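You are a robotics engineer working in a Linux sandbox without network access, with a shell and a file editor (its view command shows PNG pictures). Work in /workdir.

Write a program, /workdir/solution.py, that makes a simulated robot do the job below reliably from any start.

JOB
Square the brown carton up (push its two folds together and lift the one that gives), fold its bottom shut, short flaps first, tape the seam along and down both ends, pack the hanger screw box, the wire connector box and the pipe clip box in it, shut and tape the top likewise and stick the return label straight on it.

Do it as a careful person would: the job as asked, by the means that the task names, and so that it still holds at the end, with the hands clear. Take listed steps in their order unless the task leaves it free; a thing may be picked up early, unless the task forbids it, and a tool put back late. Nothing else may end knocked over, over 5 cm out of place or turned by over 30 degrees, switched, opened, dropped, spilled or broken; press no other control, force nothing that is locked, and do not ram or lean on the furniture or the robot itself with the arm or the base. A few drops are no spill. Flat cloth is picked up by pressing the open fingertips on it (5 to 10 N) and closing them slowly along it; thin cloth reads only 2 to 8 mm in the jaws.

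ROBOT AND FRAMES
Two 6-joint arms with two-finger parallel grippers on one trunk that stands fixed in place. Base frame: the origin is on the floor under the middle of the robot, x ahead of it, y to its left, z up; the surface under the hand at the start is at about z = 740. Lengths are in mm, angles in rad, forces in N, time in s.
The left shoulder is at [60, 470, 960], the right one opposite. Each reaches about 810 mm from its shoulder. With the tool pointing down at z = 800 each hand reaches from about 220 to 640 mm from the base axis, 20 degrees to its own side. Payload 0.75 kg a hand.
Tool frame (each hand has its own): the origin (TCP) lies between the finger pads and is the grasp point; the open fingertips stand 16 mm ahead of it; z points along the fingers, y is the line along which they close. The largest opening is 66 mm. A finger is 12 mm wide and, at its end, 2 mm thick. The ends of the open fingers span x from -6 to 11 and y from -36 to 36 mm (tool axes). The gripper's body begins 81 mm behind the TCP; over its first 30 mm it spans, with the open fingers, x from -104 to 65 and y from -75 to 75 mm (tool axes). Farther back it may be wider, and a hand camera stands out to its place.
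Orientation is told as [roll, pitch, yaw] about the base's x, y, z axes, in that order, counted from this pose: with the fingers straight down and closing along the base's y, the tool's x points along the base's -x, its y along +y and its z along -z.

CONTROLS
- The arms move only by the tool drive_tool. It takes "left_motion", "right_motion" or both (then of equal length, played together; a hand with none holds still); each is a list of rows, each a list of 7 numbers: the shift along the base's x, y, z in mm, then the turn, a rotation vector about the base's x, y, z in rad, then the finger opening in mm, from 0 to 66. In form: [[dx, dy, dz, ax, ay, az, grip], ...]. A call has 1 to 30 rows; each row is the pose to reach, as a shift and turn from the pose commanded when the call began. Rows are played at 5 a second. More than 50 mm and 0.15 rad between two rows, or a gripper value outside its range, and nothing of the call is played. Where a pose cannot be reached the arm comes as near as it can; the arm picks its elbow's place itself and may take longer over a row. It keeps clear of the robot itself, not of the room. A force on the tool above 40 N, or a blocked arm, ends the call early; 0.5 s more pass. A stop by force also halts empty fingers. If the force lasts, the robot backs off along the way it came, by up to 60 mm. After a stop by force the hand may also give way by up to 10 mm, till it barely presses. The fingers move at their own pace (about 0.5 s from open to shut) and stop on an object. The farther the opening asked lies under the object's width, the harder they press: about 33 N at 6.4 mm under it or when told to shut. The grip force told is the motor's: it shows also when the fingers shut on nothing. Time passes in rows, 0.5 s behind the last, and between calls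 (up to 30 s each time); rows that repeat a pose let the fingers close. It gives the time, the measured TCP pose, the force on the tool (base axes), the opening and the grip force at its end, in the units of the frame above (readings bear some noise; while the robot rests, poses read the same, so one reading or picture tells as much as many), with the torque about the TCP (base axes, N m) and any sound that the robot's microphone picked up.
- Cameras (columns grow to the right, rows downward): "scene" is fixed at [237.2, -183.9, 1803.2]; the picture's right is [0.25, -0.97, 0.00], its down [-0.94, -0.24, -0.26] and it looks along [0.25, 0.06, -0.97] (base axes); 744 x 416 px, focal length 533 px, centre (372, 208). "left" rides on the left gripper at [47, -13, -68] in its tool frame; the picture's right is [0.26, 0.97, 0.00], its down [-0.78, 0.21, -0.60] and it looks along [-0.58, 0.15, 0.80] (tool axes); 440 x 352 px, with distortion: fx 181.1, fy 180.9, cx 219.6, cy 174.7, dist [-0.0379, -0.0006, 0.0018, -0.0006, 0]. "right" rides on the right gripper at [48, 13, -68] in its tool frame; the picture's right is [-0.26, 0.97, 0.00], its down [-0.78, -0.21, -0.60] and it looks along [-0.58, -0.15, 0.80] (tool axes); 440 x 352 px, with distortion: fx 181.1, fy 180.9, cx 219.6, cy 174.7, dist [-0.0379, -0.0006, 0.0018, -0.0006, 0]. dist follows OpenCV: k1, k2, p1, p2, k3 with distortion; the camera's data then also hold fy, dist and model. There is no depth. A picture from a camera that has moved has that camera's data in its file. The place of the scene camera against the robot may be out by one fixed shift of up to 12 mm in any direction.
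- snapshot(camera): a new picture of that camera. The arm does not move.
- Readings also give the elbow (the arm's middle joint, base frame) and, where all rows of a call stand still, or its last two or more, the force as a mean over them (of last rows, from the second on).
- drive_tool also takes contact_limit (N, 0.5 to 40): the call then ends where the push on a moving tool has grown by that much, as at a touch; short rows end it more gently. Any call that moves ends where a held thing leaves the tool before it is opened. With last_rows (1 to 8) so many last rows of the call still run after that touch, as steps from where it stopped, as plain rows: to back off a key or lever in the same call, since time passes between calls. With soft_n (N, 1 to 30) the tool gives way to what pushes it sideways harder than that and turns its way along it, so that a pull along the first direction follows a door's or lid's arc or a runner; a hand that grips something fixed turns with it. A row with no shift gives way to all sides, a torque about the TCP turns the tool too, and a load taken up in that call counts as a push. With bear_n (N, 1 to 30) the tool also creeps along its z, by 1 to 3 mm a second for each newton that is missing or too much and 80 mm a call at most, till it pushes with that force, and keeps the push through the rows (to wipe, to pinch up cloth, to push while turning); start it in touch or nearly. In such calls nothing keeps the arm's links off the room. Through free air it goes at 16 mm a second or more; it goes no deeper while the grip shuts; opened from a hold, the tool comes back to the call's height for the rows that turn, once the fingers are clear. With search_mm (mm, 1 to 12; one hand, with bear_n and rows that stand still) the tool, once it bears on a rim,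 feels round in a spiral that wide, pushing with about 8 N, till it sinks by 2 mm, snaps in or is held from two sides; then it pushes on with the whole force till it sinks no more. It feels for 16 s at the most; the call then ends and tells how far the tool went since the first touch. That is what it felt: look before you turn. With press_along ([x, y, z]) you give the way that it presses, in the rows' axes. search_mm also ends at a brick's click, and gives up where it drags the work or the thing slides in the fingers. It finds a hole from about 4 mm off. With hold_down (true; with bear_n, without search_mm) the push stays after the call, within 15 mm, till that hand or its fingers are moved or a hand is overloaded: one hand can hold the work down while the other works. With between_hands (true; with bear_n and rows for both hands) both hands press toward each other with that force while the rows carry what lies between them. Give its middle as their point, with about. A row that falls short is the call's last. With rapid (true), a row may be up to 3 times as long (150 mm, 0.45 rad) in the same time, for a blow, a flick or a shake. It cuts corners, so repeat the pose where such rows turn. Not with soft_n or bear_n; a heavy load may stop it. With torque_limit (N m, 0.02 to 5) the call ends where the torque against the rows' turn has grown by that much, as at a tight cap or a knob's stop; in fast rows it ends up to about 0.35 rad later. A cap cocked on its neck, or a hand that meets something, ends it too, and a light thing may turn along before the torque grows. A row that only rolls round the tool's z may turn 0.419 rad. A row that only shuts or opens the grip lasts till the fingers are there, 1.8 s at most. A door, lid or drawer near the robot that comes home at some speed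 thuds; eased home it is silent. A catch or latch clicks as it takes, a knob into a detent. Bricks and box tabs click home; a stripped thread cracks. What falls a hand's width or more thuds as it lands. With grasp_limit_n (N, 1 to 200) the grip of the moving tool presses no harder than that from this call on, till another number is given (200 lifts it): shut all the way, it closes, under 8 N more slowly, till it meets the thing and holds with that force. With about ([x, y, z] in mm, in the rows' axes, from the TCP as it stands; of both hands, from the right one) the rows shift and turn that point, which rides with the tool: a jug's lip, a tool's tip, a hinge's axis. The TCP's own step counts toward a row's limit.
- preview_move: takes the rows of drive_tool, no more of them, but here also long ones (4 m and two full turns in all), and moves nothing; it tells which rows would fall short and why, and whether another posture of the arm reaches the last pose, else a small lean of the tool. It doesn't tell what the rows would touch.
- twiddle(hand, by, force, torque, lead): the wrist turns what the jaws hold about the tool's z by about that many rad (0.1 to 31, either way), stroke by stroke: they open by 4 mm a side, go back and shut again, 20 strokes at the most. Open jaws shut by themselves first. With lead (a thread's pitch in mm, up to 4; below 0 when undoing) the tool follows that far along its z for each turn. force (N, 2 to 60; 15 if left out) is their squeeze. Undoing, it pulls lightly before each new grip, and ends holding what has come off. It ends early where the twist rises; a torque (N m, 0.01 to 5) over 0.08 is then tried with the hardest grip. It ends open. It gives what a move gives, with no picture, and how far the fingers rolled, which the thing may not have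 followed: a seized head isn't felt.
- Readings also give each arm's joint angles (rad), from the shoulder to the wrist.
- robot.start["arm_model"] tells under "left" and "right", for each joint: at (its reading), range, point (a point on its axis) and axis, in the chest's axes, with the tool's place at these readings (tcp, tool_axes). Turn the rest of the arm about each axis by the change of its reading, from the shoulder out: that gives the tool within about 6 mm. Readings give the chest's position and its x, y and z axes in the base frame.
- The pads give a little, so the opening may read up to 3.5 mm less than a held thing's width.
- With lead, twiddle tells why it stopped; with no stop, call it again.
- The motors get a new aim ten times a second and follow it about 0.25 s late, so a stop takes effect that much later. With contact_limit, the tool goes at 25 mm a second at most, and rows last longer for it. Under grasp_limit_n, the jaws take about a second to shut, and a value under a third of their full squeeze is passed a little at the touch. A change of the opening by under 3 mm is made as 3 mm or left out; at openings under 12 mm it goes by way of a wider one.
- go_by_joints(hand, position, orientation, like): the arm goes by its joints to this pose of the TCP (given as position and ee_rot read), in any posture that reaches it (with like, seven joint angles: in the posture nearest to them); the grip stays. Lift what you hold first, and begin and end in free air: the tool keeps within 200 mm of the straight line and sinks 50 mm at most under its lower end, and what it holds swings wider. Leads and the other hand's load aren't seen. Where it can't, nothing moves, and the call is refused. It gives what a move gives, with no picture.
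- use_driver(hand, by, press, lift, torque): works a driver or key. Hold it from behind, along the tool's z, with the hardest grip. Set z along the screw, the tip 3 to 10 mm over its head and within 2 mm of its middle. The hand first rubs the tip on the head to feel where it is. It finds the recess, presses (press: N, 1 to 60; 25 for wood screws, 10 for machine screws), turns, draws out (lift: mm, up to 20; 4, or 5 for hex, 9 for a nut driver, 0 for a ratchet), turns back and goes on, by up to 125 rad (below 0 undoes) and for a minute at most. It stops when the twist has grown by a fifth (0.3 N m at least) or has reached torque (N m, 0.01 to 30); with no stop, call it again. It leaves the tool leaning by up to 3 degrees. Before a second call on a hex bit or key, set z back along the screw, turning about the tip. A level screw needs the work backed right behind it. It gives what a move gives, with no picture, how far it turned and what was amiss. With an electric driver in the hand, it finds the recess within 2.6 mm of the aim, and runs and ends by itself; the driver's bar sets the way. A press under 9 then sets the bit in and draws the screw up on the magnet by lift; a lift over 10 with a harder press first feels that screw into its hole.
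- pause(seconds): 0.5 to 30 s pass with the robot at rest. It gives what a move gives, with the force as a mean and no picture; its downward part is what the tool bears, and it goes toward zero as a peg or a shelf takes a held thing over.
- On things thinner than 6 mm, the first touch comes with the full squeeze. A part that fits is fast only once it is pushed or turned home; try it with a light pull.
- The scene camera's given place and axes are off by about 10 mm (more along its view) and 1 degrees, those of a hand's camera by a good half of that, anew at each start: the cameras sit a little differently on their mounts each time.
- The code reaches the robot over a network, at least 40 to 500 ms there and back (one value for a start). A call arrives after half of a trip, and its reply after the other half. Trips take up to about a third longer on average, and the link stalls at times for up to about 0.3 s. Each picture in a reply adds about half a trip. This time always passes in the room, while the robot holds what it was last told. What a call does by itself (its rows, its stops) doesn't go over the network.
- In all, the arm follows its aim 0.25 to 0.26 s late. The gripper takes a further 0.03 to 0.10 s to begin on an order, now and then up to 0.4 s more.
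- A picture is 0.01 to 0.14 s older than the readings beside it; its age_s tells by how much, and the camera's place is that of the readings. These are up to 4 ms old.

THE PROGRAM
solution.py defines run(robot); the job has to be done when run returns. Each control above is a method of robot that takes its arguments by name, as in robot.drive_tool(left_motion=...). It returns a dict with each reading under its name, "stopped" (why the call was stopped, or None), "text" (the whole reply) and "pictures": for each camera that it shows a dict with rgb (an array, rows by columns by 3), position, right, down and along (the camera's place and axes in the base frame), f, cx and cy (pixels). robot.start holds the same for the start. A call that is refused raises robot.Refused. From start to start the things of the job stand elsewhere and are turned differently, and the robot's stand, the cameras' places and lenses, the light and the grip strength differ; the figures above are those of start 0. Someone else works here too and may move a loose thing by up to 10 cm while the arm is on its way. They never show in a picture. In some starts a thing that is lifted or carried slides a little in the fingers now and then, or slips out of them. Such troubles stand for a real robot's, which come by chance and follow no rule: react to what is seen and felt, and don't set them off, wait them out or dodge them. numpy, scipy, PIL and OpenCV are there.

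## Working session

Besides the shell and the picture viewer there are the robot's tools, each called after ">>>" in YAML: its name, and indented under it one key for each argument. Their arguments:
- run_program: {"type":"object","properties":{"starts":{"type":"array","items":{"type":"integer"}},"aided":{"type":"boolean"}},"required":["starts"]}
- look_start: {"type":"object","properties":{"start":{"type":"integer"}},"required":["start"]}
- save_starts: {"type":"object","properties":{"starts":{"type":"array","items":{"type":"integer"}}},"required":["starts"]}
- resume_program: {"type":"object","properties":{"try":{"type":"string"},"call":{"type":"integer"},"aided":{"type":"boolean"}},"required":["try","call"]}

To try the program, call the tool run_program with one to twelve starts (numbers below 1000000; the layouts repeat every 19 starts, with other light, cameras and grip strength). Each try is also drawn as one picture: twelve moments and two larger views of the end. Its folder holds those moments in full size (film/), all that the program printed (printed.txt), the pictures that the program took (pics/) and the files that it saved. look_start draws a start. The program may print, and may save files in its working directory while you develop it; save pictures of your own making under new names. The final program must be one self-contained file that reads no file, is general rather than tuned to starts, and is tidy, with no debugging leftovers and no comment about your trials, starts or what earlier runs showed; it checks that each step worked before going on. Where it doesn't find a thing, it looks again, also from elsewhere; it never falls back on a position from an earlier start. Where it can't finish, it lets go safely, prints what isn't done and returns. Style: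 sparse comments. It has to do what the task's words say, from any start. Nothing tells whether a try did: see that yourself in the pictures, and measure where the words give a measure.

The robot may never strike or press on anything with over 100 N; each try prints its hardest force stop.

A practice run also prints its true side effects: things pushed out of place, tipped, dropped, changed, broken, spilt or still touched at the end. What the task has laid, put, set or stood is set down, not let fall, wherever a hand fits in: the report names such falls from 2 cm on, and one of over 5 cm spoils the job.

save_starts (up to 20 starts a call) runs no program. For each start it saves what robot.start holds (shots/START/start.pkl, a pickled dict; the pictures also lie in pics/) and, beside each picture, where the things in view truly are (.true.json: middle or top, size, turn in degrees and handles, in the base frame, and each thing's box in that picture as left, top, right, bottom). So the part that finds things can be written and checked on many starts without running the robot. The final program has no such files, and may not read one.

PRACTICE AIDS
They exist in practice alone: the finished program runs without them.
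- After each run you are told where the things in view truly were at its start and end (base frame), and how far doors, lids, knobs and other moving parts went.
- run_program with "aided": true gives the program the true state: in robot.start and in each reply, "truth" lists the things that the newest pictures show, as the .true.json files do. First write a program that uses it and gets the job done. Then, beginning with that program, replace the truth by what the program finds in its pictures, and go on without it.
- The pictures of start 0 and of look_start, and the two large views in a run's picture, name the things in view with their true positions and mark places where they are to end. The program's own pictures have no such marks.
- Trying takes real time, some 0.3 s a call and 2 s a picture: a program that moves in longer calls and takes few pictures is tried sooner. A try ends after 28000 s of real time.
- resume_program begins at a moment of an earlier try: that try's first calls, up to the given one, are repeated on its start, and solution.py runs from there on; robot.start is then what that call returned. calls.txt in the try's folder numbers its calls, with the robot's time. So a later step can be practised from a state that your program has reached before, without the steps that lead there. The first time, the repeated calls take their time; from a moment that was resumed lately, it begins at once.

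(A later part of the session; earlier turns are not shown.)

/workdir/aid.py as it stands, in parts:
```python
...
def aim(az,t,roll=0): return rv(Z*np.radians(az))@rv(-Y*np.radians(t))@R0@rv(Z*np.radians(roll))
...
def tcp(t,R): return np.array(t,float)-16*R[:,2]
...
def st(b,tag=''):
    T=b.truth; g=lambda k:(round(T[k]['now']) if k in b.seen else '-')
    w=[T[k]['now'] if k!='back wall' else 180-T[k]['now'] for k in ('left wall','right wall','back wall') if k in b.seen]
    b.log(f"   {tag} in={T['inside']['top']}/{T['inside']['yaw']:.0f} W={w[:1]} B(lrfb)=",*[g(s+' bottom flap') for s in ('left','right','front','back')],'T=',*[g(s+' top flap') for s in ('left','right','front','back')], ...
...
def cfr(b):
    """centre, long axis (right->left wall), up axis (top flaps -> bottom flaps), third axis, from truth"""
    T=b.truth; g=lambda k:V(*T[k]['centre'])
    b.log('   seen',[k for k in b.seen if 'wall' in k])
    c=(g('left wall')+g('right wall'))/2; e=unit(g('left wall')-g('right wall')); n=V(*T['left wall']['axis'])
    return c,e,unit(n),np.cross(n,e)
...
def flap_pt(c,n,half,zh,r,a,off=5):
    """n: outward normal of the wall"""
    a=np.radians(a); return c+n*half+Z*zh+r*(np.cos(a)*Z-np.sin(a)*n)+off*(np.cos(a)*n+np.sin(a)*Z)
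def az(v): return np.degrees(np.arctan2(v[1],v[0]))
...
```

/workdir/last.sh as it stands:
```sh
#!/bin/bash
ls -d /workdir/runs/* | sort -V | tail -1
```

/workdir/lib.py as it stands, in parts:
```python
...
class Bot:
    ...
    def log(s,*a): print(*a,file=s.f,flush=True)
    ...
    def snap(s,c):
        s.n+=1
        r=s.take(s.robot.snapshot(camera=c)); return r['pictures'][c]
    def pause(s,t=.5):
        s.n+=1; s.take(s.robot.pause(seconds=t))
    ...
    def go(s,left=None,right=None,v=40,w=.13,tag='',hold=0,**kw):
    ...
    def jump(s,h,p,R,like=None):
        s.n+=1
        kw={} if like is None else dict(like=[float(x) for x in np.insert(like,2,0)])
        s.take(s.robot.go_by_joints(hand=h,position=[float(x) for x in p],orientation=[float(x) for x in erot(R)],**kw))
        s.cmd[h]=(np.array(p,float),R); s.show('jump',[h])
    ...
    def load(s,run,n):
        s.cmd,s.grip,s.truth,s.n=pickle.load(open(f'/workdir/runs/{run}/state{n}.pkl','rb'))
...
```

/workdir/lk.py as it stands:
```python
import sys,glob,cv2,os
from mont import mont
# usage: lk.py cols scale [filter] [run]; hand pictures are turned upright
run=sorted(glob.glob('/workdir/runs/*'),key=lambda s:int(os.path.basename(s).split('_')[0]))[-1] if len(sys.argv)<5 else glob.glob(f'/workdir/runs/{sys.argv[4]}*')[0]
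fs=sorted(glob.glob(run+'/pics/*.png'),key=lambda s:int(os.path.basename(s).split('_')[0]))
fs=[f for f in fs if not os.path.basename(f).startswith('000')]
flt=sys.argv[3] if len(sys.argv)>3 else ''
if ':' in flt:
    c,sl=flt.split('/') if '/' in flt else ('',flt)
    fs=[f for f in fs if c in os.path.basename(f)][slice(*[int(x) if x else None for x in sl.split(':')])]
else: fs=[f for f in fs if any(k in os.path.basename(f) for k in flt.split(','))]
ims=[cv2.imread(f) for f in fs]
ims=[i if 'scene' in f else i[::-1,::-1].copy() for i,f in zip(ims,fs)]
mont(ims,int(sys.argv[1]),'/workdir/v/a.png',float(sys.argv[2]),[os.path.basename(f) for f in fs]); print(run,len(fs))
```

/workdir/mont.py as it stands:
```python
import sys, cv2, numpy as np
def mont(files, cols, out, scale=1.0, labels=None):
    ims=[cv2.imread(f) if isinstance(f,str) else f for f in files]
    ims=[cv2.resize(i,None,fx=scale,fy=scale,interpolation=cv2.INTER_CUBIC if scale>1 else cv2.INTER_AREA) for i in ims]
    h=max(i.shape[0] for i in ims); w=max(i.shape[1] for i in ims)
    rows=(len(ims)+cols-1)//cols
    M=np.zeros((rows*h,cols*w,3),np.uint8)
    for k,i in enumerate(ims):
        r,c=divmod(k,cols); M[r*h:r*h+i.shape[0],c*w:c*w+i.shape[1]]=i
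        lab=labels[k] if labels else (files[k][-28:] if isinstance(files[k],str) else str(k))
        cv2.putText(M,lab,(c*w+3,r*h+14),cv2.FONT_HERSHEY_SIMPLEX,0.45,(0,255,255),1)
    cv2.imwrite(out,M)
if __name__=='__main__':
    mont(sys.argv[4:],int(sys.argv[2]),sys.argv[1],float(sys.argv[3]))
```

>>> resume_program:
  try: "025_start5"
  call: 86
  aided: true

```text
start 5: the program ran to its end; ended at 195 s after 17 calls; force stops 1, the hardest at 40 N; side effects: rt carton back bottom is still touched; rt carton front bottom is still touched; picture: runs/029_start5/film.png
truly, at the start (base frame, mm): hanger screw box middle [398.0, 162.0, 760.0], turned 84.0 degrees; brown carton inside top [475.0, -165.0, 828.0], turned -90.0 degrees; wire connector box middle [503.0, 227.0, 760.0], turned -74.0 degrees; pipe clip box middle [512.0, 92.0, 758.0], turned 139.0 degrees; return label middle [620.0, 80.0, 815.0], turned -90.0 degrees; brown carton left bottom flap middle [430.0, -130.0, 749.0], turned to 0.0 degrees (shut 90.0, open 0.0); brown carton front bottom flap middle [426.0, -165.0, 742.0], turned to 0.0 degrees (shut 90.0, open 0.0); brown carton left wall middle [520.0, -130.0, 749.0], turned to 2.0 degrees (shut 90.0, open 0.0); brown carton back bottom flap middle [426.0, -335.0, 752.0], turned to 0.0 degrees (shut 90.0, open 0.0); brown carton back wall middle [520.0, -335.0, 752.0], turned to 178.0 degrees (shut 90.0, open 0.0); brown carton left top flap middle [610.0, -130.0, 749.0], turned to 0.0 degrees (shut 90.0, open 0.0); brown carton front top flap middle [614.0, -165.0, 742.0], turned to 0.0 degrees (shut 90.0, open 0.0); label feeder middle [646.0, 80.0, 777.0], turned -90.0 degrees; brown carton back top flap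 middle [614.0, -335.0, 752.0], turned to 0.0 degrees (shut 90.0, open 0.0)
truly, at the end (base frame, mm): brown carton middle [297.0, -107.0, 873.0], turned -109.0 degrees; hanger screw box middle [400.0, 419.0, 760.0], turned 0.0 degrees; brown carton inside top [378.0, -135.0, 919.0], turned -109.0 degrees; wire connector box middle [527.0, 419.0, 760.0], turned 0.0 degrees; pipe clip box middle [638.0, 399.0, 758.0], turned 179.0 degrees; return label middle [620.0, 80.0, 815.0], turned -90.0 degrees; brown carton front bottom flap middle [298.0, -108.0, 966.0], turned to 4.6 degrees (shut 90.0, open 0.0); brown carton back bottom flap middle [458.0, -161.0, 970.0], turned to 2.5 degrees (shut 90.0, open 0.0); brown carton back wall middle [462.0, -162.0, 876.0], turned to 89.6 degrees (shut 90.0, open 0.0); brown carton left bottom flap middle [406.0, -52.0, 946.0], turned to 54.4 degrees (shut 90.0, open 0.0); brown carton right bottom flap middle [351.0, -211.0, 937.0], turned to 68.3 degrees (shut 90.0, open 0.0); brown carton right wall middle [340.0, -250.0, 874.0], turned to 90.4 degrees (shut 90.0, open 0.0); brown carton left wall middle [419.0, -19.0, 874.0], turned to 90.4 degrees (shut 90.0, open 0.0); brown carton back top flap middle [465.0, -163.0, 783.0], turned to -1.4 degrees (shut 90.0, open 0.0); brown carton front top flap middle [294.0, -106.0, 779.0], turned to -6.7 degrees (shut 90.0, open 0.0); brown carton left top flap middle [421.0, -19.0, 785.0], turned to -1.3 degrees (shut 90.0, open 0.0)
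truly, parts that move: brown carton left bottom flap turns from 90 (shut) to 0 (open) degrees: 0 at the start, 0 to 101.1 on the way, 54.4 at the end; brown carton front bottom flap turns from 90 (shut) to 0 (open) degrees: 0 at the start, -0.2 to 5 on the way, 4.6 at the end; brown carton left wall turns from 90 (shut) to 0 (open) degrees: 2 at the start, 2 to 92.8 on the way, 90.4 at the end; brown carton back bottom flap turns from 90 (shut) to 0 (open) degrees: 0 at the start, 0 to 3.1 on the way, 2.5 at the end; brown carton back wall turns from 90 (shut) to 0 (open) degrees: 178 at the start, 87.2 to 178 on the way, 89.6 at the end; brown carton left top flap turns from 90 (shut) to 0 (open) degrees: 0 at the start, -4.5 to 1.7 on the way, -1.3 at the end; brown carton front top flap turns from 90 (shut) to 0 (open) degrees: 0 at the start, -10.6 to 1.1 on the way, -6.7 at the end; brown carton back top flap turns from 90 (shut) to 0 (open) degrees: 0 at the start, -1.4 to 2.3 on the way, -1.4 at the end
```

```bash
cd /workdir; cat $(./last.sh)/log.txt | cut -c1-200 | tail -n +4; python3 lk.py 3 0.58 /-6:
```

```text
#88 jump L p [402  72 974] e [-0.05 -0.45 -1.63] lag [ 2 -3 22] F [ 0  0 -4] g 66.0 0
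#89 jump R p [ 372 -256  981] e [ 0.05 -0.45  1.46] lag [ 3  3 15] F [ 1  0 -5] g 66.0 0
#90  L p [412 -12 944] e [ 0.01 -0.47 -1.63] lag [-17 -11  -4] F [ 0  5 10] g 65.8 0
#90  R p [ 390 -167  943] e [-0.01 -0.47  1.48] lag [-6  6 -2] F [ 2 -1  8] g 66.0 0
   90 in=[389.0, -104.0, 919.0]/-94 W=[92.1] B(lrfb)= 93 92 0 0 T= -4 1 - 2 bw [467.0, -223.0, 876.0]
#92  L p [414 -16 940] e [ 0.09 -0.53 -1.69] lag [-17   3 -38] F [ 9 -7 30] g 66.0 0
#92  R p [ 381 -166  904] e [-0.   -0.47  1.51] lag [ 2 -5 -1] F [1 2 6] g 66.0 0
   130 in=[389.0, -104.0, 919.0]/-94 W=[92.1] B(lrfb)= 101 128 0 3 T= -4 1 1 2 bw [468.0, -224.0, 876.0]
#94  L p [397 -15 947] e [-0.02 -0.46 -1.65] lag [-1 -3 13] F [-3  4 -1] g 66.0 0
#94  R p [ 378 -165  944] e [ 0.03 -0.45  1.48] lag [ 5 -1 16] F [ 0  1 -6] g 66.0 0
   70 in=[389.0, -104.0, 919.0]/-94 W=[87.7] B(lrfb)= 89 92 0 2 T= -1 1 1 1 bw [465.0, -228.0, 876.0]
#95  L p [ 396  -18 1040] e [-0.02 -0.46 -1.65] lag [ 0  0 10] F [-12  15  -6] g 66.0 0
#95  R p [ 383 -165 1031] e [ 0.03 -0.44  1.47] lag [ 0 -1 19] F [ 0  1 -6] g 66.0 0
    in=[384.0, -100.0, 919.0]/-92 W=[87.8] B(lrfb)= 54 80 0 1 T= -1 1 - 1 bw [465.0, -229.0, 876.0]
    in=[384.0, -100.0, 919.0]/-92 W=[87.8] B(lrfb)= 54 80 0 1 T= -1 1 - 1 bw [465.0, -229.0, 876.0]
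    ('le', [390.0, 19.0, 874.0]) ('ri', [380.0, -224.0, 874.0]) ('ba', [471.0, -109.0, 877.0]) ('br', [298.0, -96.0, 872.0]) ax [-0.03, 0.0, 1.0]
   seen ['left wall', 'right wall', 'back wall']
#98  L p [242 -35 998] e [-0.01 -0.59 -1.61] lag [ 1 -3  6] F [ 3 -6  3] g 66.0 0
#98  R p [ 524 -188 1001] e [ 0.01 -0.6   1.53] lag [2 1 3] F [2 1 4] g 66.0 0
#100  L p [275 -50 997] e [-0.04 -0.61 -1.62] lag [36 10 -9] F [-21  25  12] g 63.4 0
#100  R p [ 488 -220  989] e [-0.02 -0.6   1.46] lag [-29  35  -1] F [25 -5 12] g 63.6 0
   45 in=[382.0, -129.0, 919.0]/-108 W=[90.6] B(lrfb)= 54 69 5 3 T= - 2 -11 0 bw [427.0, -268.0, 876.0]
#102  L p [272 -54 997] e [-0.04 -0.63 -1.64] lag [0 0 0] F [ 0 -1 -1] g 65.6 0
#102  R p [ 487 -227  990] e [-0.04 -0.61  1.45] lag [0 0 0] F [-11  -4  -3] g 66.0 0
   !! stopped in row 4 (left hand): the force on the tool passed its limit at 40 N (the readings are  
   90 in=[379.0, -136.0, 919.0]/-109 W=[90.6] B(lrfb)= 54 69 5 3 T= - 1 -8 -1 bw [422.0, -275.0, 876.0]
    ('le', [420.0, -20.0, 874.0]) ('ri', [340.0, -250.0, 874.0]) ('ba', [463.0, -163.0, 876.0]) ('br', [298.0, -107.0, 873.0]) ax [-0.02, 0.01, 1.0]
/workdir/runs/029_start5 6
```

View /workdir/v/a.png

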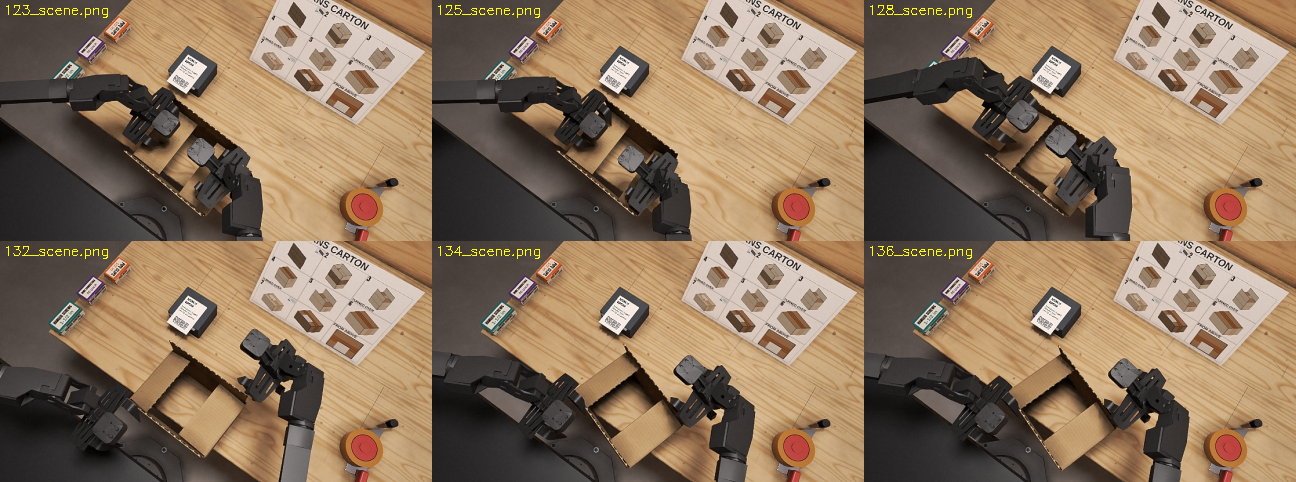

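```bash
cd /workdir; cat > exp.py <<'E'
from aid import *
def run(robot):
    b=Bot(robot); b.load('025_start5',86)
    c,e,n,m=cfr(b); e[2]=0; f=np.cross(e,Z); S=dict(left=1,right=-1)
    b.go(**{h:(b.cmd[h][0]+S[h]*e*40+Z*130,None) for h in HANDS})
    R={h:aim(az(-S[h]*e),27) for h in HANDS}
    for h in HANDS: b.jump(h,tcp(flap_pt(c,S[h]*e,120,47,60,0,35),R[h]),R[h])
    O=dict(left=-f*12,right=-f*3)
    def arc(a0,a1,r=55,q=1):
        b.go(**{h:[(tcp(flap_pt(c+O[h],S[h]*e,120,47,r,a),R[h]),R[h]) for a in np.linspace(a0,a1,int(abs(a1-a0)/7)+1)] for h in HANDS})
        T=b.truth; b.log('  ',a1,'->',T['left bottom flap']['now'],T['right bottom flap']['now'],T['left wall']['now'])
    b.show=lambda *a:None
    arc(0,95); arc(95,20); arc(20,95); arc(95,20); arc(20,95); b.pause(30); arc(95,95); arc(95,20); b.pause(30); arc(20,20)
    del b.show
    arc(20,110); R={h:aim(az(-S[h]*e),10) for h in HANDS}
    arc(110,130); arc(130,145); b.snap('scene'); arc(145,160); arc(160,60); st(b)
E
```

```text
(no output)
```

>>> resume_program:
  try: "025_start5"
  call: 86
  aided: true

```text
start 5: the program ran to its end; ended at 261 s after 19 calls; force stops 0; side effects: none; picture: runs/030_start5/film.png
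truly, at the start (base frame, mm): hanger screw box middle [398.0, 162.0, 760.0], turned 84.0 degrees; brown carton inside top [475.0, -165.0, 828.0], turned -90.0 degrees; wire connector box middle [503.0, 227.0, 760.0], turned -74.0 degrees; pipe clip box middle [512.0, 92.0, 758.0], turned 139.0 degrees; return label middle [620.0, 80.0, 815.0], turned -90.0 degrees; brown carton left bottom flap middle [430.0, -130.0, 749.0], turned to 0.0 degrees (shut 90.0, open 0.0); brown carton front bottom flap middle [426.0, -165.0, 742.0], turned to 0.0 degrees (shut 90.0, open 0.0); brown carton left wall middle [520.0, -130.0, 749.0], turned to 2.0 degrees (shut 90.0, open 0.0); brown carton back bottom flap middle [426.0, -335.0, 752.0], turned to 0.0 degrees (shut 90.0, open 0.0); brown carton back wall middle [520.0, -335.0, 752.0], turned to 178.0 degrees (shut 90.0, open 0.0); brown carton left top flap middle [610.0, -130.0, 749.0], turned to 0.0 degrees (shut 90.0, open 0.0); brown carton front top flap middle [614.0, -165.0, 742.0], turned to 0.0 degrees (shut 90.0, open 0.0); label feeder middle [646.0, 80.0, 777.0], turned -90.0 degrees; brown carton back top flap middle [614.0, -335.0, 752.0], turned to 0.0 degrees (shut 90.0, open 0.0)
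truly, at the end (base frame, mm): brown carton middle [311.0, -87.0, 872.0], turned -92.0 degrees; hanger screw box middle [400.0, 419.0, 760.0], turned 0.0 degrees; brown carton inside top [396.0, -90.0, 919.0], turned -92.0 degrees; wire connector box middle [527.0, 419.0, 760.0], turned 0.0 degrees; pipe clip box middle [638.0, 399.0, 758.0], turned 179.0 degrees; return label middle [620.0, 80.0, 815.0], turned -90.0 degrees; brown carton left bottom flap middle [397.0, -14.0, 913.0], turned to 101.3 degrees (shut 90.0, open 0.0); brown carton right bottom flap middle [395.0, -173.0, 912.0], turned to 101.8 degrees (shut 90.0, open 0.0); brown carton left wall middle [401.0, 28.0, 874.0], turned to 87.7 degrees (shut 90.0, open 0.0); brown carton right wall middle [393.0, -215.0, 874.0], turned to 87.7 degrees (shut 90.0, open 0.0); brown carton back bottom flap middle [483.0, -100.0, 970.0], turned to -1.5 degrees (shut 90.0, open 0.0); brown carton front bottom flap middle [307.0, -87.0, 966.0], turned to -1.4 degrees (shut 90.0, open 0.0); brown carton back wall middle [484.0, -100.0, 877.0], turned to 92.3 degrees (shut 90.0, open 0.0); brown carton left top flap middle [404.0, 28.0, 785.0], turned to 0.8 degrees (shut 90.0, open 0.0); brown carton right top flap middle [396.0, -215.0, 784.0], turned to 0.9 degrees (shut 90.0, open 0.0); brown carton back top flap middle [485.0, -100.0, 783.0], turned to 1.3 degrees (shut 90.0, open 0.0)
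truly, parts that move: brown carton left bottom flap turns from 90 (shut) to 0 (open) degrees: 0 at the start, 0 to 160.5 on the way, 101.3 at the end; brown carton front bottom flap turns from 90 (shut) to 0 (open) degrees: 0 at the start, -1.4 to 0 on the way, -1.4 at the end; brown carton left wall turns from 90 (shut) to 0 (open) degrees: 2 at the start, 2 to 92.8 on the way, 87.7 at the end; brown carton back bottom flap turns from 90 (shut) to 0 (open) degrees: 0 at the start, -1.5 to 0 on the way, -1.5 at the end; brown carton back wall turns from 90 (shut) to 0 (open) degrees: 178 at the start, 87.2 to 178 on the way, 92.3 at the end; brown carton left top flap turns from 90 (shut) to 0 (open) degrees: 0 at the start, -5.8 to 5.1 on the way, 0.8 at the end; brown carton front top flap turns from 90 (shut) to 0 (open) degrees: 0 at the start, 0 to 1.1 on the way, 1 at the end; brown carton back top flap turns from 90 (shut) to 0 (open) degrees: 0 at the start, 0 to 2.6 on the way, 1.3 at the end
```

```bash
cd /workdir; cat $(./last.sh)/log.txt | cut -c1-200 | tail -n +6
```

```text
   95 -> 97.7 96.1 92.1
   20 -> 51.4 49.7 88.9
   95 -> 101.4 98.1 88.6
   20 -> 54.8 53.0 87.9
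   95 -> 101.5 98.2 88.5
   95 -> 107.5 101.7 88.5
   20 -> 64.3 60.7 87.9
   20 -> 64.3 60.7 87.9
#100  L p [380 -20 922] e [-0.01 -0.47 -1.66] lag [4 2 0] F [ 1 -4  5] g 66.0 0
#100  R p [ 380 -164  924] e [-0.01 -0.47  1.5 ] lag [ 0 -1 -2] F [2 2 8] g 66.0 0
   110 -> 117.8 110.8 87.6
#101  L p [403  -2 901] e [-0.   -0.17 -1.65] lag [-19 -12   4] F [10 -3  7] g 66.0 0
#101  R p [ 395 -190  904] e [ 0.   -0.17  1.44] lag [-15  21   2] F [  4 -12   5] g 66.0 0
   130 -> 160.5 150.0 87.2
#102  L p [394   2 889] e [ 0.   -0.16 -1.67] lag [-9 -6  6] F [ 12 -11   7] g 66.0 0
#102  R p [ 384 -185  894] e [ 0.   -0.18  1.47] lag [-6  6  1] F [6 2 6] g 66.0 0
   145 -> 160.0 156.8 87.2
#104  L p [386   2 888] e [ 0.01 -0.18 -1.66] lag [0 6 0] F [ 12 -17  10] g 65.8 0
#104  R p [ 379 -183  890] e [-0.01 -0.19  1.5 ] lag [-1 -8 -3] F [11 12  9] g 66.0 0
   160 -> 157.4 159.4 87.1
#105  L p [406   5 945] e [-0.03 -0.13 -1.62] lag [-22 -19  24] F [ 6  0 -3] g 66.0 0
#105  R p [ 392 -192  950] e [ 0.03 -0.14  1.42] lag [-12  23  19] F [ 1 -7 -7] g 66.0 0
   60 -> 101.3 101.8 87.7
    in=[393.0, -92.0, 919.0]/-94 W=[87.7] B(lrfb)= 101 102 -1 -2 T= 1 1 1 1 bw [478.0, -220.0, 876.0]
```

```bash
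cd /workdir; ls; cat lib.py; cat aid.py
```

```text
__pycache__
aid.py
exp.py
fitk.py
last.sh
lib.py
lk.py
maps.py
mont.py
pics
runs
shots
solution.py
start0
tr.py
v
import numpy as np, json, pickle, cv2, os
from scipy.spatial.transform import Rotation as Rot
np.set_printoptions(precision=2, suppress=True, linewidth=200)
R0=np.diag([-1.,1,-1]); HANDS=('left','right')
V=lambda *a: np.array(a,float)
X,Y,Z=np.eye(3)
def unit(v): v=np.asarray(v,float); return v/np.linalg.norm(v)
def rv(a): return Rot.from_rotvec(np.array(a,float)).as_matrix()
def rlog(R): return Rot.from_matrix(R).as_rotvec()
def rpy(r,p,y): return Rot.from_euler('xyz',[r,p,y]).as_matrix()@R0
def erot(R): return Rot.from_matrix(R@R0).as_euler('xyz')
def frame(z,x=None,y=None):
    z=unit(z)
    if y is None:
        x=unit(x-z*np.dot(x,z)); y=np.cross(z,x)
    else:
        y=unit(y-z*np.dot(y,z)); x=np.cross(y,z)
    return np.stack([x,y,z],1)
def hd(a): return V(np.cos(a),np.sin(a),0)
LIM=np.array([[-3.054,3.054],[-1.815,1.2217],[.035,3.1067],[-3.054,3.054],[-1.8326,2.199],[-3.054,3.054]])
LU=np.hypot(300,60); AU=np.arctan2(60,300)
MIR=np.diag([1.,-1,1])
def ik(h,p,R,flip=False):
    if h=='left': p=MIR@p; R=MIR@R@MIR
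    w=p-199.7*R[:,2]-V(60,-470,960)
    q1=np.arctan2(w[1],w[0]); r=np.hypot(w[0],w[1]); d=np.hypot(r,w[2])
    if d>LU+300-.01: return None
    a=np.arctan2(r,w[2])
    u=a-np.arccos((d*d+LU*LU-9e4)/(2*d*LU)); f=a+np.arccos((d*d+9e4-LU*LU)/(600*d))
    q2=u-AU; q3=f-q2
    M=(rv(Z*q1)@rv(Y*f)).T@R
    q5=np.arccos(np.clip(M[2,2],-1,1)); q4=np.arctan2(M[1,2],M[0,2]); q6=np.arctan2(M[2,1],-M[2,0])
    q=V(q1,q2,q3,q4,q5,q6)
    if flip: q[3]-=np.pi*np.sign(q4); q[4]=-q5; q[5]-=np.pi*np.sign(q6)
    return q
def margin(h,p,R):
    q=ik(h,p,R)
    return -9 if q is None else float(np.min(np.minimum(q-LIM[:,0],LIM[:,1]-q)))
class Bot:
    def __init__(s,robot):
        s.robot=robot; s.r=robot.start; s.f=open('log.txt','a'); s.truth={}; s.n=0
        s.take(s.r)
        s.cmd={h:s.pose(h) for h in HANDS}; s.grip={h:66. if s.r[h+'_gripper_force']<3 and s.r[h+'_opening']>60 else (0. if s.r[h+'_gripper_force']>3 else s.r[h+'_opening']) for h in HANDS}
    def log(s,*a): print(*a,file=s.f,flush=True)
    def take(s,r):
        if 'left_position' in r: s.r=r
        if 'truth' in r:
            for t in r['truth']: s.truth[t['name'].replace('brown carton ','')]=t
            s.seen=[t['name'].replace('brown carton ','') for t in r['truth']]
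        return r
    def pose(s,h): return np.array(s.r[h+'_position']), rpy(*s.r[h+'_ee_rot'])
    def force(s,h): return np.array(s.r[h+'_ft_force'])
    def q(s,h): return np.array(s.r[h+'_joint angles'])[[0,1,3,4,5,6]]
    KN=('clock','stopped','text','pictures','truth','chest position','chest axes')
    def show(s,tag,hands):
        r=s.r
        for h in hands:
            p,R=s.pose(h)
            s.log(f"#{s.n} {tag} {h[0].upper()} p",p.round().astype(int),'e',np.array(r[h+'_ee_rot']),'lag',(s.cmd[h][0]-p).round().astype(int),'F',s.force(h).round().astype(int),'g',r[h+'_opening'],round(r[h+'_gripper_force']))
        ex={k:v for k,v in r.items() if k not in s.KN and not k.startswith(('left_','right_')) and 'joints allow' not in k and 'stop' not in k}
        if r['stopped'] or ex: s.log('   !!',(r['stopped'] or '')[:95],ex or '')
    def snap(s,c):
        s.n+=1
        r=s.take(s.robot.snapshot(camera=c)); return r['pictures'][c]
    def pause(s,t=.5):
        s.n+=1; s.take(s.robot.pause(seconds=t))
    def play(s,paths,tag='',**kw):
        n=max(len(v) for v in paths.values())
        paths={h:list(v)+[v[-1]]*(n-len(v)) for h,v in paths.items()}
        for i in range(0,n,30):
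            args={}
            for h,v in paths.items():
                p0,Ra=s.cmd[h]
                args[h+'_motion']=[[float(x) for x in (*(p-p0),*rlog(R@Ra.T),g)] for p,R,g in v[i:i+30]]
            s.n+=1
            r=s.take(s.robot.drive_tool(**args,**kw))
            bad=r['stopped'] or any('out of reach' in k for k in r)
            for h,v in paths.items():
                p,R,g=v[i:i+30][-1]
                if r['stopped'] and 'as far along' in r['stopped']:
                    way=np.array([s.cmd[h][0]]+[x[0] for x in v[i:i+30]]); q=s.pose(h)[0]
                    t=np.linspace(0,len(way)-1,20*len(way)); W=np.stack([np.interp(t,range(len(way)),way[:,a]) for a in range(3)],1)
                    j=np.argmin(np.linalg.norm(W-q,axis=1)); s.cmd[h]=(W[j],v[i+max(0,int(round(t[j]))-1)][1])
                elif bad or 'soft_n' in kw: s.cmd[h]=s.pose(h)
                elif 'bear_n' in kw:
                    d=unit(kw.get('press_along',R[:,2])); s.cmd[h]=(p+d*((s.pose(h)[0]-p)@d),R)
                else: s.cmd[h]=(p,R)
                s.grip[h]=g
            if bad or i+30>=n: s.show(tag,paths)
            if bad: return False
        return True
    def go(s,left=None,right=None,v=40,w=.13,tag='',hold=0,**kw):
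        ways={h:(x if isinstance(x,list) else [x]) for h,x in (('left',left),('right',right)) if x is not None}
        m=max(len(x) for x in ways.values())
        cur={h:(*s.cmd[h],s.grip[h]) for h in ways}; out={h:[] for h in ways}
        for k in range(m):
            nxt={}
            for h,x in ways.items():
                t=list(x[k]) if k<len(x) else [None]*3
                t+=[None]*(3-len(t)); nxt[h]=tuple(c if a is None else a for a,c in zip(t,cur[h]))
            n=max(1,*[int(np.ceil(max(np.linalg.norm(nxt[h][0]-cur[h][0])/v,np.linalg.norm(rlog(nxt[h][1]@cur[h][1].T))/w))) for h in ways])
            for h in ways:
                a=rlog(nxt[h][1]@cur[h][1].T)
                out[h]+=[(cur[h][0]+(nxt[h][0]-cur[h][0])*j/n,rv(a*j/n)@cur[h][1],nxt[h][2]) for j in range(1,n+1)]
            cur=nxt
        for h in out: out[h]+=[out[h][-1]]*hold
        return s.play(out,tag,**kw)
    def mv(s,h,p=None,R=None,g=None,**kw): return s.go(**{h:(None if p is None else np.array(p,float),R,g)},**kw)
    def by(s,h,d,**kw): return s.mv(h,s.cmd[h][0]+np.array(d,float),**kw)
    def jump(s,h,p,R,like=None):
        s.n+=1
        kw={} if like is None else dict(like=[float(x) for x in np.insert(like,2,0)])
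        s.take(s.robot.go_by_joints(hand=h,position=[float(x) for x in p],orientation=[float(x) for x in erot(R)],**kw))
        s.cmd[h]=(np.array(p,float),R); s.show('jump',[h])
    def save(s): pickle.dump((s.cmd,s.grip,s.truth,s.n),open(f'state{s.n}.pkl','wb'))
    def load(s,run,n):
        s.cmd,s.grip,s.truth,s.n=pickle.load(open(f'/workdir/runs/{run}/state{n}.pkl','rb'))
    def angles(s,tag=''):
        s.log('   ang',tag,' '.join(f"{''.join(w[0] for w in k.split()[:-1])}{'W' if 'wall' in k else ''}={s.truth[k]['now']:.0f}" for k in sorted(s.seen) if 'now' in s.truth[k]))
def project(c,P):
    d=np.asarray(P,float)-c['position']
    z=d@c['along']; x=(d@c['right'])/z; y=(d@c['down'])/z
    if 'dist' in c:
        k1,k2,p1,p2,k3=c['dist']; r2=np.minimum(x*x+y*y,5); k=1+k1*r2+k2*r2*r2+k3*r2**3
        x,y=x*k+2*p1*x*y+p2*(r2+2*x*x),y*k+p1*(r2+2*y*y)+2*p2*x*y
    return np.stack([np.where(z>0,c['cx']+c['f']*x,-1e3),np.where(z>0,c['cy']+c.get('fy',c['f'])*y,-1e3)],-1)
def ray(c,uv):
    uv=np.asarray(uv,float)
    n=(uv-[c['cx'],c['cy']])/[c['f'],c.get('fy',c['f'])]
    if 'dist' in c:
        n=cv2.undistortPointsIter(n.reshape(-1,1,2),np.eye(3),np.array(c['dist'],float),None,None,(3,30,1e-9)).reshape(uv.shape)
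    return n[...,:1]*c['right']+n[...,1:]*c['down']+c['along']
def onz(c,uv,z):
    d=ray(c,uv); return c['position']+d*((z-c['position'][2])/d[...,2:])
def topview(c,z,x0=100,x1=900,y0=-950,y1=550,mm=2):
    xs=np.arange(x1,x0,-mm); ys=np.arange(y1,y0,-mm)
    P=np.stack([*np.meshgrid(xs,ys,indexing='ij'),np.full((len(xs),len(ys)),z)],-1)
    uv=project(c,P).astype(np.float32)
    return cv2.remap(c['rgb'],uv[...,0],uv[...,1],cv2.INTER_CUBIC)
def loadpic(f):
    c={k:(np.array(v) if isinstance(v,list) else v) for k,v in json.load(open(f[:-4]+'.json')).items()}
    c['rgb']=cv2.imread(f)[...,::-1].copy(); return c
def fk(q):
    """right-arm chain; returns TCP, R, and the joints' (axis, point)"""
    p=V(60,-470,960); R=np.eye(3); J=[]
    for a,off,k in zip((Z,Y,Y,Z,Y,Z),(V(0,0,0),V(60,0,300),V(0,0,300),V(0,0,0),V(0,0,0),V(0,0,199.7)),q):
        J.append((R@a,p)); R=R@rv(a*k); p=p+R@off
    return p,R,J
def jac(q):
    p,R,J=fk(q); return np.array([[*np.cross(a,p-o)/1000,*a] for a,o in J]).T
from lib import *
SH={'left':V(60,470,960),'right':V(60,-470,960)}
HOME={'left':(V(300,420,1050),rpy(0,0,0)),'right':(V(300,-480,1050),rpy(0,0,0))}
def settle(b,h,p,R=None,n=2,tol=1.5):
    for _ in range(n):
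        q,Q=b.pose(h); e=p-q
        if np.linalg.norm(e)<tol: break
        b.mv(h,b.cmd[h][0]+e, None if R is None else R@Q.T@b.cmd[h][1])
def grasp_pose(h,c,yaw):
    best=None
    for k in (0,1):
        for t in np.radians([0,10,-10,20,-20,30,-30]):
          for u in np.radians([0,5,-5,10,-10]):
            R=rv(Z*(yaw+k*np.pi))@rv(Y*t)@rv(X*u)@R0
            m=min(margin(h,c+V(0,0,z),R) for z in (0,80))
            q=ik(h,c,R)
            if m>.15:
                s=abs(t)+3*abs(u)+.1*abs(q[5])
                if best is None or s<best[0]: best=(s,R)
    return best
def move_box(b,h,name,to,toyaw):
    t=b.truth[name]; c=V(*t['centre']); c[2]=768; yaw=np.radians(t['yaw'])
    s,R=grasp_pose(h,c,yaw)
    b.go(**{h:[(c+V(0,0,80),R,66)]}); b.mv(h,c+V(0,0,35)); settle(b,h,c+V(0,0,35),R)
    b.by(h,[0,0,-35],v=15); b.mv(h,g=0,grasp_limit_n=15,hold=4)
    b.by(h,[0,0,80])
    R2=rv(Z*((toyaw-yaw+np.pi/2)%np.pi-np.pi/2))@R
    b.mv(h,V(*to,850),R2); b.mv(h,V(*to,770),v=15); b.mv(h,g=66,hold=2); b.by(h,[0,0,90])
def aim(az,t,roll=0): return rv(Z*np.radians(az))@rv(-Y*np.radians(t))@R0@rv(Z*np.radians(roll))
def tip(b,h): p,R=b.pose(h); return p+16*R[:,2]
def tcp(t,R): return np.array(t,float)-16*R[:,2]
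def cart(b):
    t=b.truth['inside']; b.log('   inside',t['top'],t['yaw'], *[(k,b.truth[k]['centre']) for k in ('brown carton',) if k in b.seen])
def press(b,h,n=5,rows=12,d=(0,0,-1),**kw):
    b.go(**{h:(None,None,None)},hold=rows-1,bear_n=n,press_along=list(d),tag='press',**kw)
CAM={'left':(V(47,-13,-68),np.array([[.26,.97,0],[-.78,.21,-.6],[-.58,.15,.8]]).T),'right':(V(48,13,-68),np.array([[-.26,.97,0],[-.78,-.21,-.6],[-.58,-.15,.8]]).T)}
def campose(h,eye,at,up=Z):
    o,C=CAM[h]; u,_,vt=np.linalg.svd(C); C=u@vt
    R=frame(np.array(at,float)-eye,y=up)@C.T
    return np.array(eye,float)-R@o,R
def st(b,tag=''):
    T=b.truth; g=lambda k:(round(T[k]['now']) if k in b.seen else '-')
    w=[T[k]['now'] if k!='back wall' else 180-T[k]['now'] for k in ('left wall','right wall','back wall') if k in b.seen]
    b.log(f"   {tag} in={T['inside']['top']}/{T['inside']['yaw']:.0f} W={w[:1]} B(lrfb)=",*[g(s+' bottom flap') for s in ('left','right','front','back')],'T=',*[g(s+' top flap') for s in ('left','right','front','back')], 'bw',T['back wall']['pivot'] if 'back wall' in b.seen else '')
def sync(b,*hs):
    for h in hs or HANDS: b.cmd[h]=b.pose(h)
def touch(b,h,n=4,d=(0,0,-1),tries=5,**kw):
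    for i in range(tries):
        p=b.pose(h)[0]; press(b,h,n,10,d,**kw)
        if (b.pose(h)[0]-p)@unit(d)<2: return True
    return False
def gunframe(d,phi):
    phi=np.radians(phi); u=-np.cos(phi)*d-np.sin(phi)*Z; v=-np.sin(phi)*d+np.cos(phi)*Z
    return np.stack([u,v,np.cross(u,v)],1)
def gst(b,tag=''):
    t=b.truth.get('red tape gun'); p,R=b.pose('right')
    if 'red tape gun' in b.seen: b.log('   gun',tag,{k:v for k,v in t.items() if k not in('name','box','size')},'c in tool',(R.T@(V(*t['centre'])-p)).round(),'h',(R.T@(V(*t['handles'][0])-p)).round())
    ex=[k for k in b.seen if 'tape' in k and 'gun' not in k]
    for k in ex: b.log('   ',b.truth[k])
def gp(P,phi,d=-Y,off=V(5,-38,246)):
    G=gunframe(d,phi); R=np.stack([-G[:,2],G[:,1],G[:,0]],1)
    return np.array(P,float)-R@off,R
def gst(b,tag=''):
    t=b.truth.get('red tape gun'); p,R=b.pose('right')
    if 'red tape gun' in b.seen:
        c=V(*t['centre']); hh=V(*t['handles'][0])
        b.log('   gun',tag,'foot',t['foot_top_z'][0],'c',(R.T@(c-p)).round(),'h',(R.T@(hh-p)).round(),'in',b.truth['inside']['top'],b.truth['inside']['yaw'])
    for k in b.seen:
        if 'tape' in k and 'gun' not in k: b.log('   ',b.truth[k])
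def gp(P,phi,d=-Y,off=V(5,-38,246),lean=0):
    G=gunframe(d,phi); R=np.stack([-G[:,2],G[:,1],G[:,0]],1)@rv(Y*np.radians(lean))
    return np.array(P,float)-R@off,R
def cfr(b):
    """centre, long axis (right->left wall), up axis (top flaps -> bottom flaps), third axis, from truth"""
    T=b.truth; g=lambda k:V(*T[k]['centre'])
    b.log('   seen',[k for k in b.seen if 'wall' in k])
    c=(g('left wall')+g('right wall'))/2; e=unit(g('left wall')-g('right wall')); n=V(*T['left wall']['axis'])
    return c,e,unit(n),np.cross(n,e)
def carry(b,c0,steps,n=6,v=15,w=.08):
    """steps: list of (centre, rotation since start)"""
    P={h:b.cmd[h] for h in HANDS}; way={h:[] for h in HANDS}; c,Q=c0,np.eye(3)
    for c1,Q1 in steps:
        a=rlog(Q1@Q.T); m=int(max(np.linalg.norm(c1-c)/v,np.linalg.norm(a)/w))+1
        for j in range(1,m+1):
            q=rv(a*j/m)@Q
            for h in HANDS: way[h].append((c+(c1-c)*j/m+q@(P[h][0]-c0),q@P[h][1],b.grip[h]))
        c,Q=c1,Q1
    return b.play(way,'carry',bear_n=n,between_hands=True)
def walls(b):
    T=b.truth; b.log('   ',*[(k[:2],T[k]['centre']) for k in ('left wall','right wall','back wall','brown carton') if k in b.seen],'ax',T['left wall']['axis'])
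def take_gun(b):
    h='right'
    b.jump(h,V(380,-640,1000),R0); b.mv(h,g=50); b.snap('right')
    t=b.truth['red tape gun']; G=rv(Z*np.radians(t['yaw'])); u=G[:,0]
    c=V(*t['handles'][0])-7*u-2*Z; R=G@R0
    b.mv(h,c+V(0,0,50),R); settle(b,h,c+V(0,0,50),R,1); b.by(h,[0,0,-50],v=15); b.mv(h,g=0,hold=4,grasp_limit_n=200)
    b.go(right=[(c+20*u+100*Z,R),(c+70*u+200*Z,R),(c+70*u+300*Z,R)],v=20); gst(b)
    b.mv(h,grasp_limit_n=10,g=0,hold=8); gst(b); b.mv(h,grasp_limit_n=200,g=0,hold=5); gst(b)
def gunoff(b):
    t=b.truth['red tape gun']; p,R=b.pose('right'); c=R.T@(V(*t['centre'])-p); hh=R.T@(V(*t['handles'][0])-p)
    return hh+V(0,-36,225)
def flap_pt(c,n,half,zh,r,a,off=5):
    """n: outward normal of the wall"""
    a=np.radians(a); return c+n*half+Z*zh+r*(np.cos(a)*Z-np.sin(a)*n)+off*(np.cos(a)*n+np.sin(a)*Z)
def az(v): return np.degrees(np.arctan2(v[1],v[0]))
def home(b,h,p,R):
    b.jump(h,p,R)
```

```bash
cd /workdir; cat exp.py; cat lk.py; cat last.sh; cat tr.py; ls runs; ls runs/030_start5; cat maps.py
```

```text
from aid import *
def run(robot):
    b=Bot(robot); b.load('025_start5',86)
    c,e,n,m=cfr(b); e[2]=0; f=np.cross(e,Z); S=dict(left=1,right=-1)
    b.go(**{h:(b.cmd[h][0]+S[h]*e*40+Z*130,None) for h in HANDS})
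    R={h:aim(az(-S[h]*e),27) for h in HANDS}
    for h in HANDS: b.jump(h,tcp(flap_pt(c,S[h]*e,120,47,60,0,35),R[h]),R[h])
    O=dict(left=-f*12,right=-f*3)
    def arc(a0,a1,r=55,q=1):
        b.go(**{h:[(tcp(flap_pt(c+O[h],S[h]*e,120,47,r,a),R[h]),R[h]) for a in np.linspace(a0,a1,int(abs(a1-a0)/7)+1)] for h in HANDS})
        T=b.truth; b.log('  ',a1,'->',T['left bottom flap']['now'],T['right bottom flap']['now'],T['left wall']['now'])
    b.show=lambda *a:None
    arc(0,95); arc(95,20); arc(20,95); arc(95,20); arc(20,95); b.pause(30); arc(95,95); arc(95,20); b.pause(30); arc(20,20)
    del b.show
    arc(20,110); R={h:aim(az(-S[h]*e),10) for h in HANDS}
    arc(110,130); arc(130,145); b.snap('scene'); arc(145,160); arc(160,60); st(b)
import sys,glob,cv2,os
from mont import mont
# usage: lk.py cols scale [filter] [run]; hand pictures are turned upright
run=sorted(glob.glob('/workdir/runs/*'),key=lambda s:int(os.path.basename(s).split('_')[0]))[-1] if len(sys.argv)<5 else glob.glob(f'/workdir/runs/{sys.argv[4]}*')[0]
fs=sorted(glob.glob(run+'/pics/*.png'),key=lambda s:int(os.path.basename(s).split('_')[0]))
fs=[f for f in fs if not os.path.basename(f).startswith('000')]
flt=sys.argv[3] if len(sys.argv)>3 else ''
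if ':' in flt:
    c,sl=flt.split('/') if '/' in flt else ('',flt)
    fs=[f for f in fs if c in os.path.basename(f)][slice(*[int(x) if x else None for x in sl.split(':')])]
else: fs=[f for f in fs if any(k in os.path.basename(f) for k in flt.split(','))]
ims=[cv2.imread(f) for f in fs]
ims=[i if 'scene' in f else i[::-1,::-1].copy() for i,f in zip(ims,fs)]
mont(ims,int(sys.argv[1]),'/workdir/v/a.png',float(sys.argv[2]),[os.path.basename(f) for f in fs]); print(run,len(fs))
#!/bin/bash
ls -d /workdir/runs/* | sort -V | tail -1
import json,pickle,numpy as np
names=set()
for s in range(19):
    T={}
    for c in ('scene','left','right'):
        for t in json.load(open(f'shots/{s}/pics/000_{c}.true.json'))['things']: T[t['name']]=t
    names|=set(T)
    d=pickle.load(open(f'shots/{s}/start.pkl','rb'))
    def f(n):
        t=T.get(n)
        if not t: return '-'
        c=t.get('centre',t.get('top'))
        return '%d,%d,%d/%s'%(*c,int(t.get('yaw',0)))
    print(s,'in',f('brown carton inside'),T['brown carton inside']['size'],'H',f('hanger screw box'),'W',f('wire connector box'),'P',f('pipe clip box'),'L',f('return label'),'F',f('label feeder'),'cam',d['pictures']['scene']['position'].round(),d['pictures']['scene']['f'])
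print(names)
for s in (1,2,3):
  for c in ('scene',):
    for t in json.load(open(f'shots/{s}/pics/000_{c}.true.json'))['things']:
        if 'carton' not in t['name'] or 'wall' in t['name']: t.pop('box');print(s,t)
002_start0
003_start0
004_start5
005_start5
006_start5
007_start5
008_start5
009_start5
010_start5
011_start5
012_start4
013_start5
014_start5
015_start5
016_start5
017_start12
018_start12
019_start12
020_start12
021_start12
022_start5
023_start5
024_start5
025_start5
026_start5
027_start5
028_start5
029_start5
030_start5
calls.txt
film
film.png
log.txt
pics
printed.txt
solution.py
from lib import *
from mont import mont
def truth(s):
    T={}
    for c in ('scene','left','right'):
        for t in json.load(open(f'shots/{s}/pics/000_{c}.true.json'))['things']: T[t['name'].replace('brown carton ','')]=t
    return T
if __name__=='__main__':
    ims=[]
    for s in range(19):
        d=pickle.load(open(f'shots/{s}/start.pkl','rb'))
        im=topview(d['pictures']['scene'],745,150,850,-850,500,mm=4.3)[...,::-1].copy()
        f=lambda x,y:(int((500-y)/4.3),int((850-x)/4.3))
        for y in (470,-470): cv2.circle(im,f(60,y),int(600/4.3),(0,255,0),1)
        cv2.line(im,f(150,0),f(850,0),(255,0,0),1); cv2.line(im,f(400,500),f(400,-850),(255,0,0),1)
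        ims.append(im)
    mont(ims,4,'v/a.png',1,[str(s) for s in range(19)])
```

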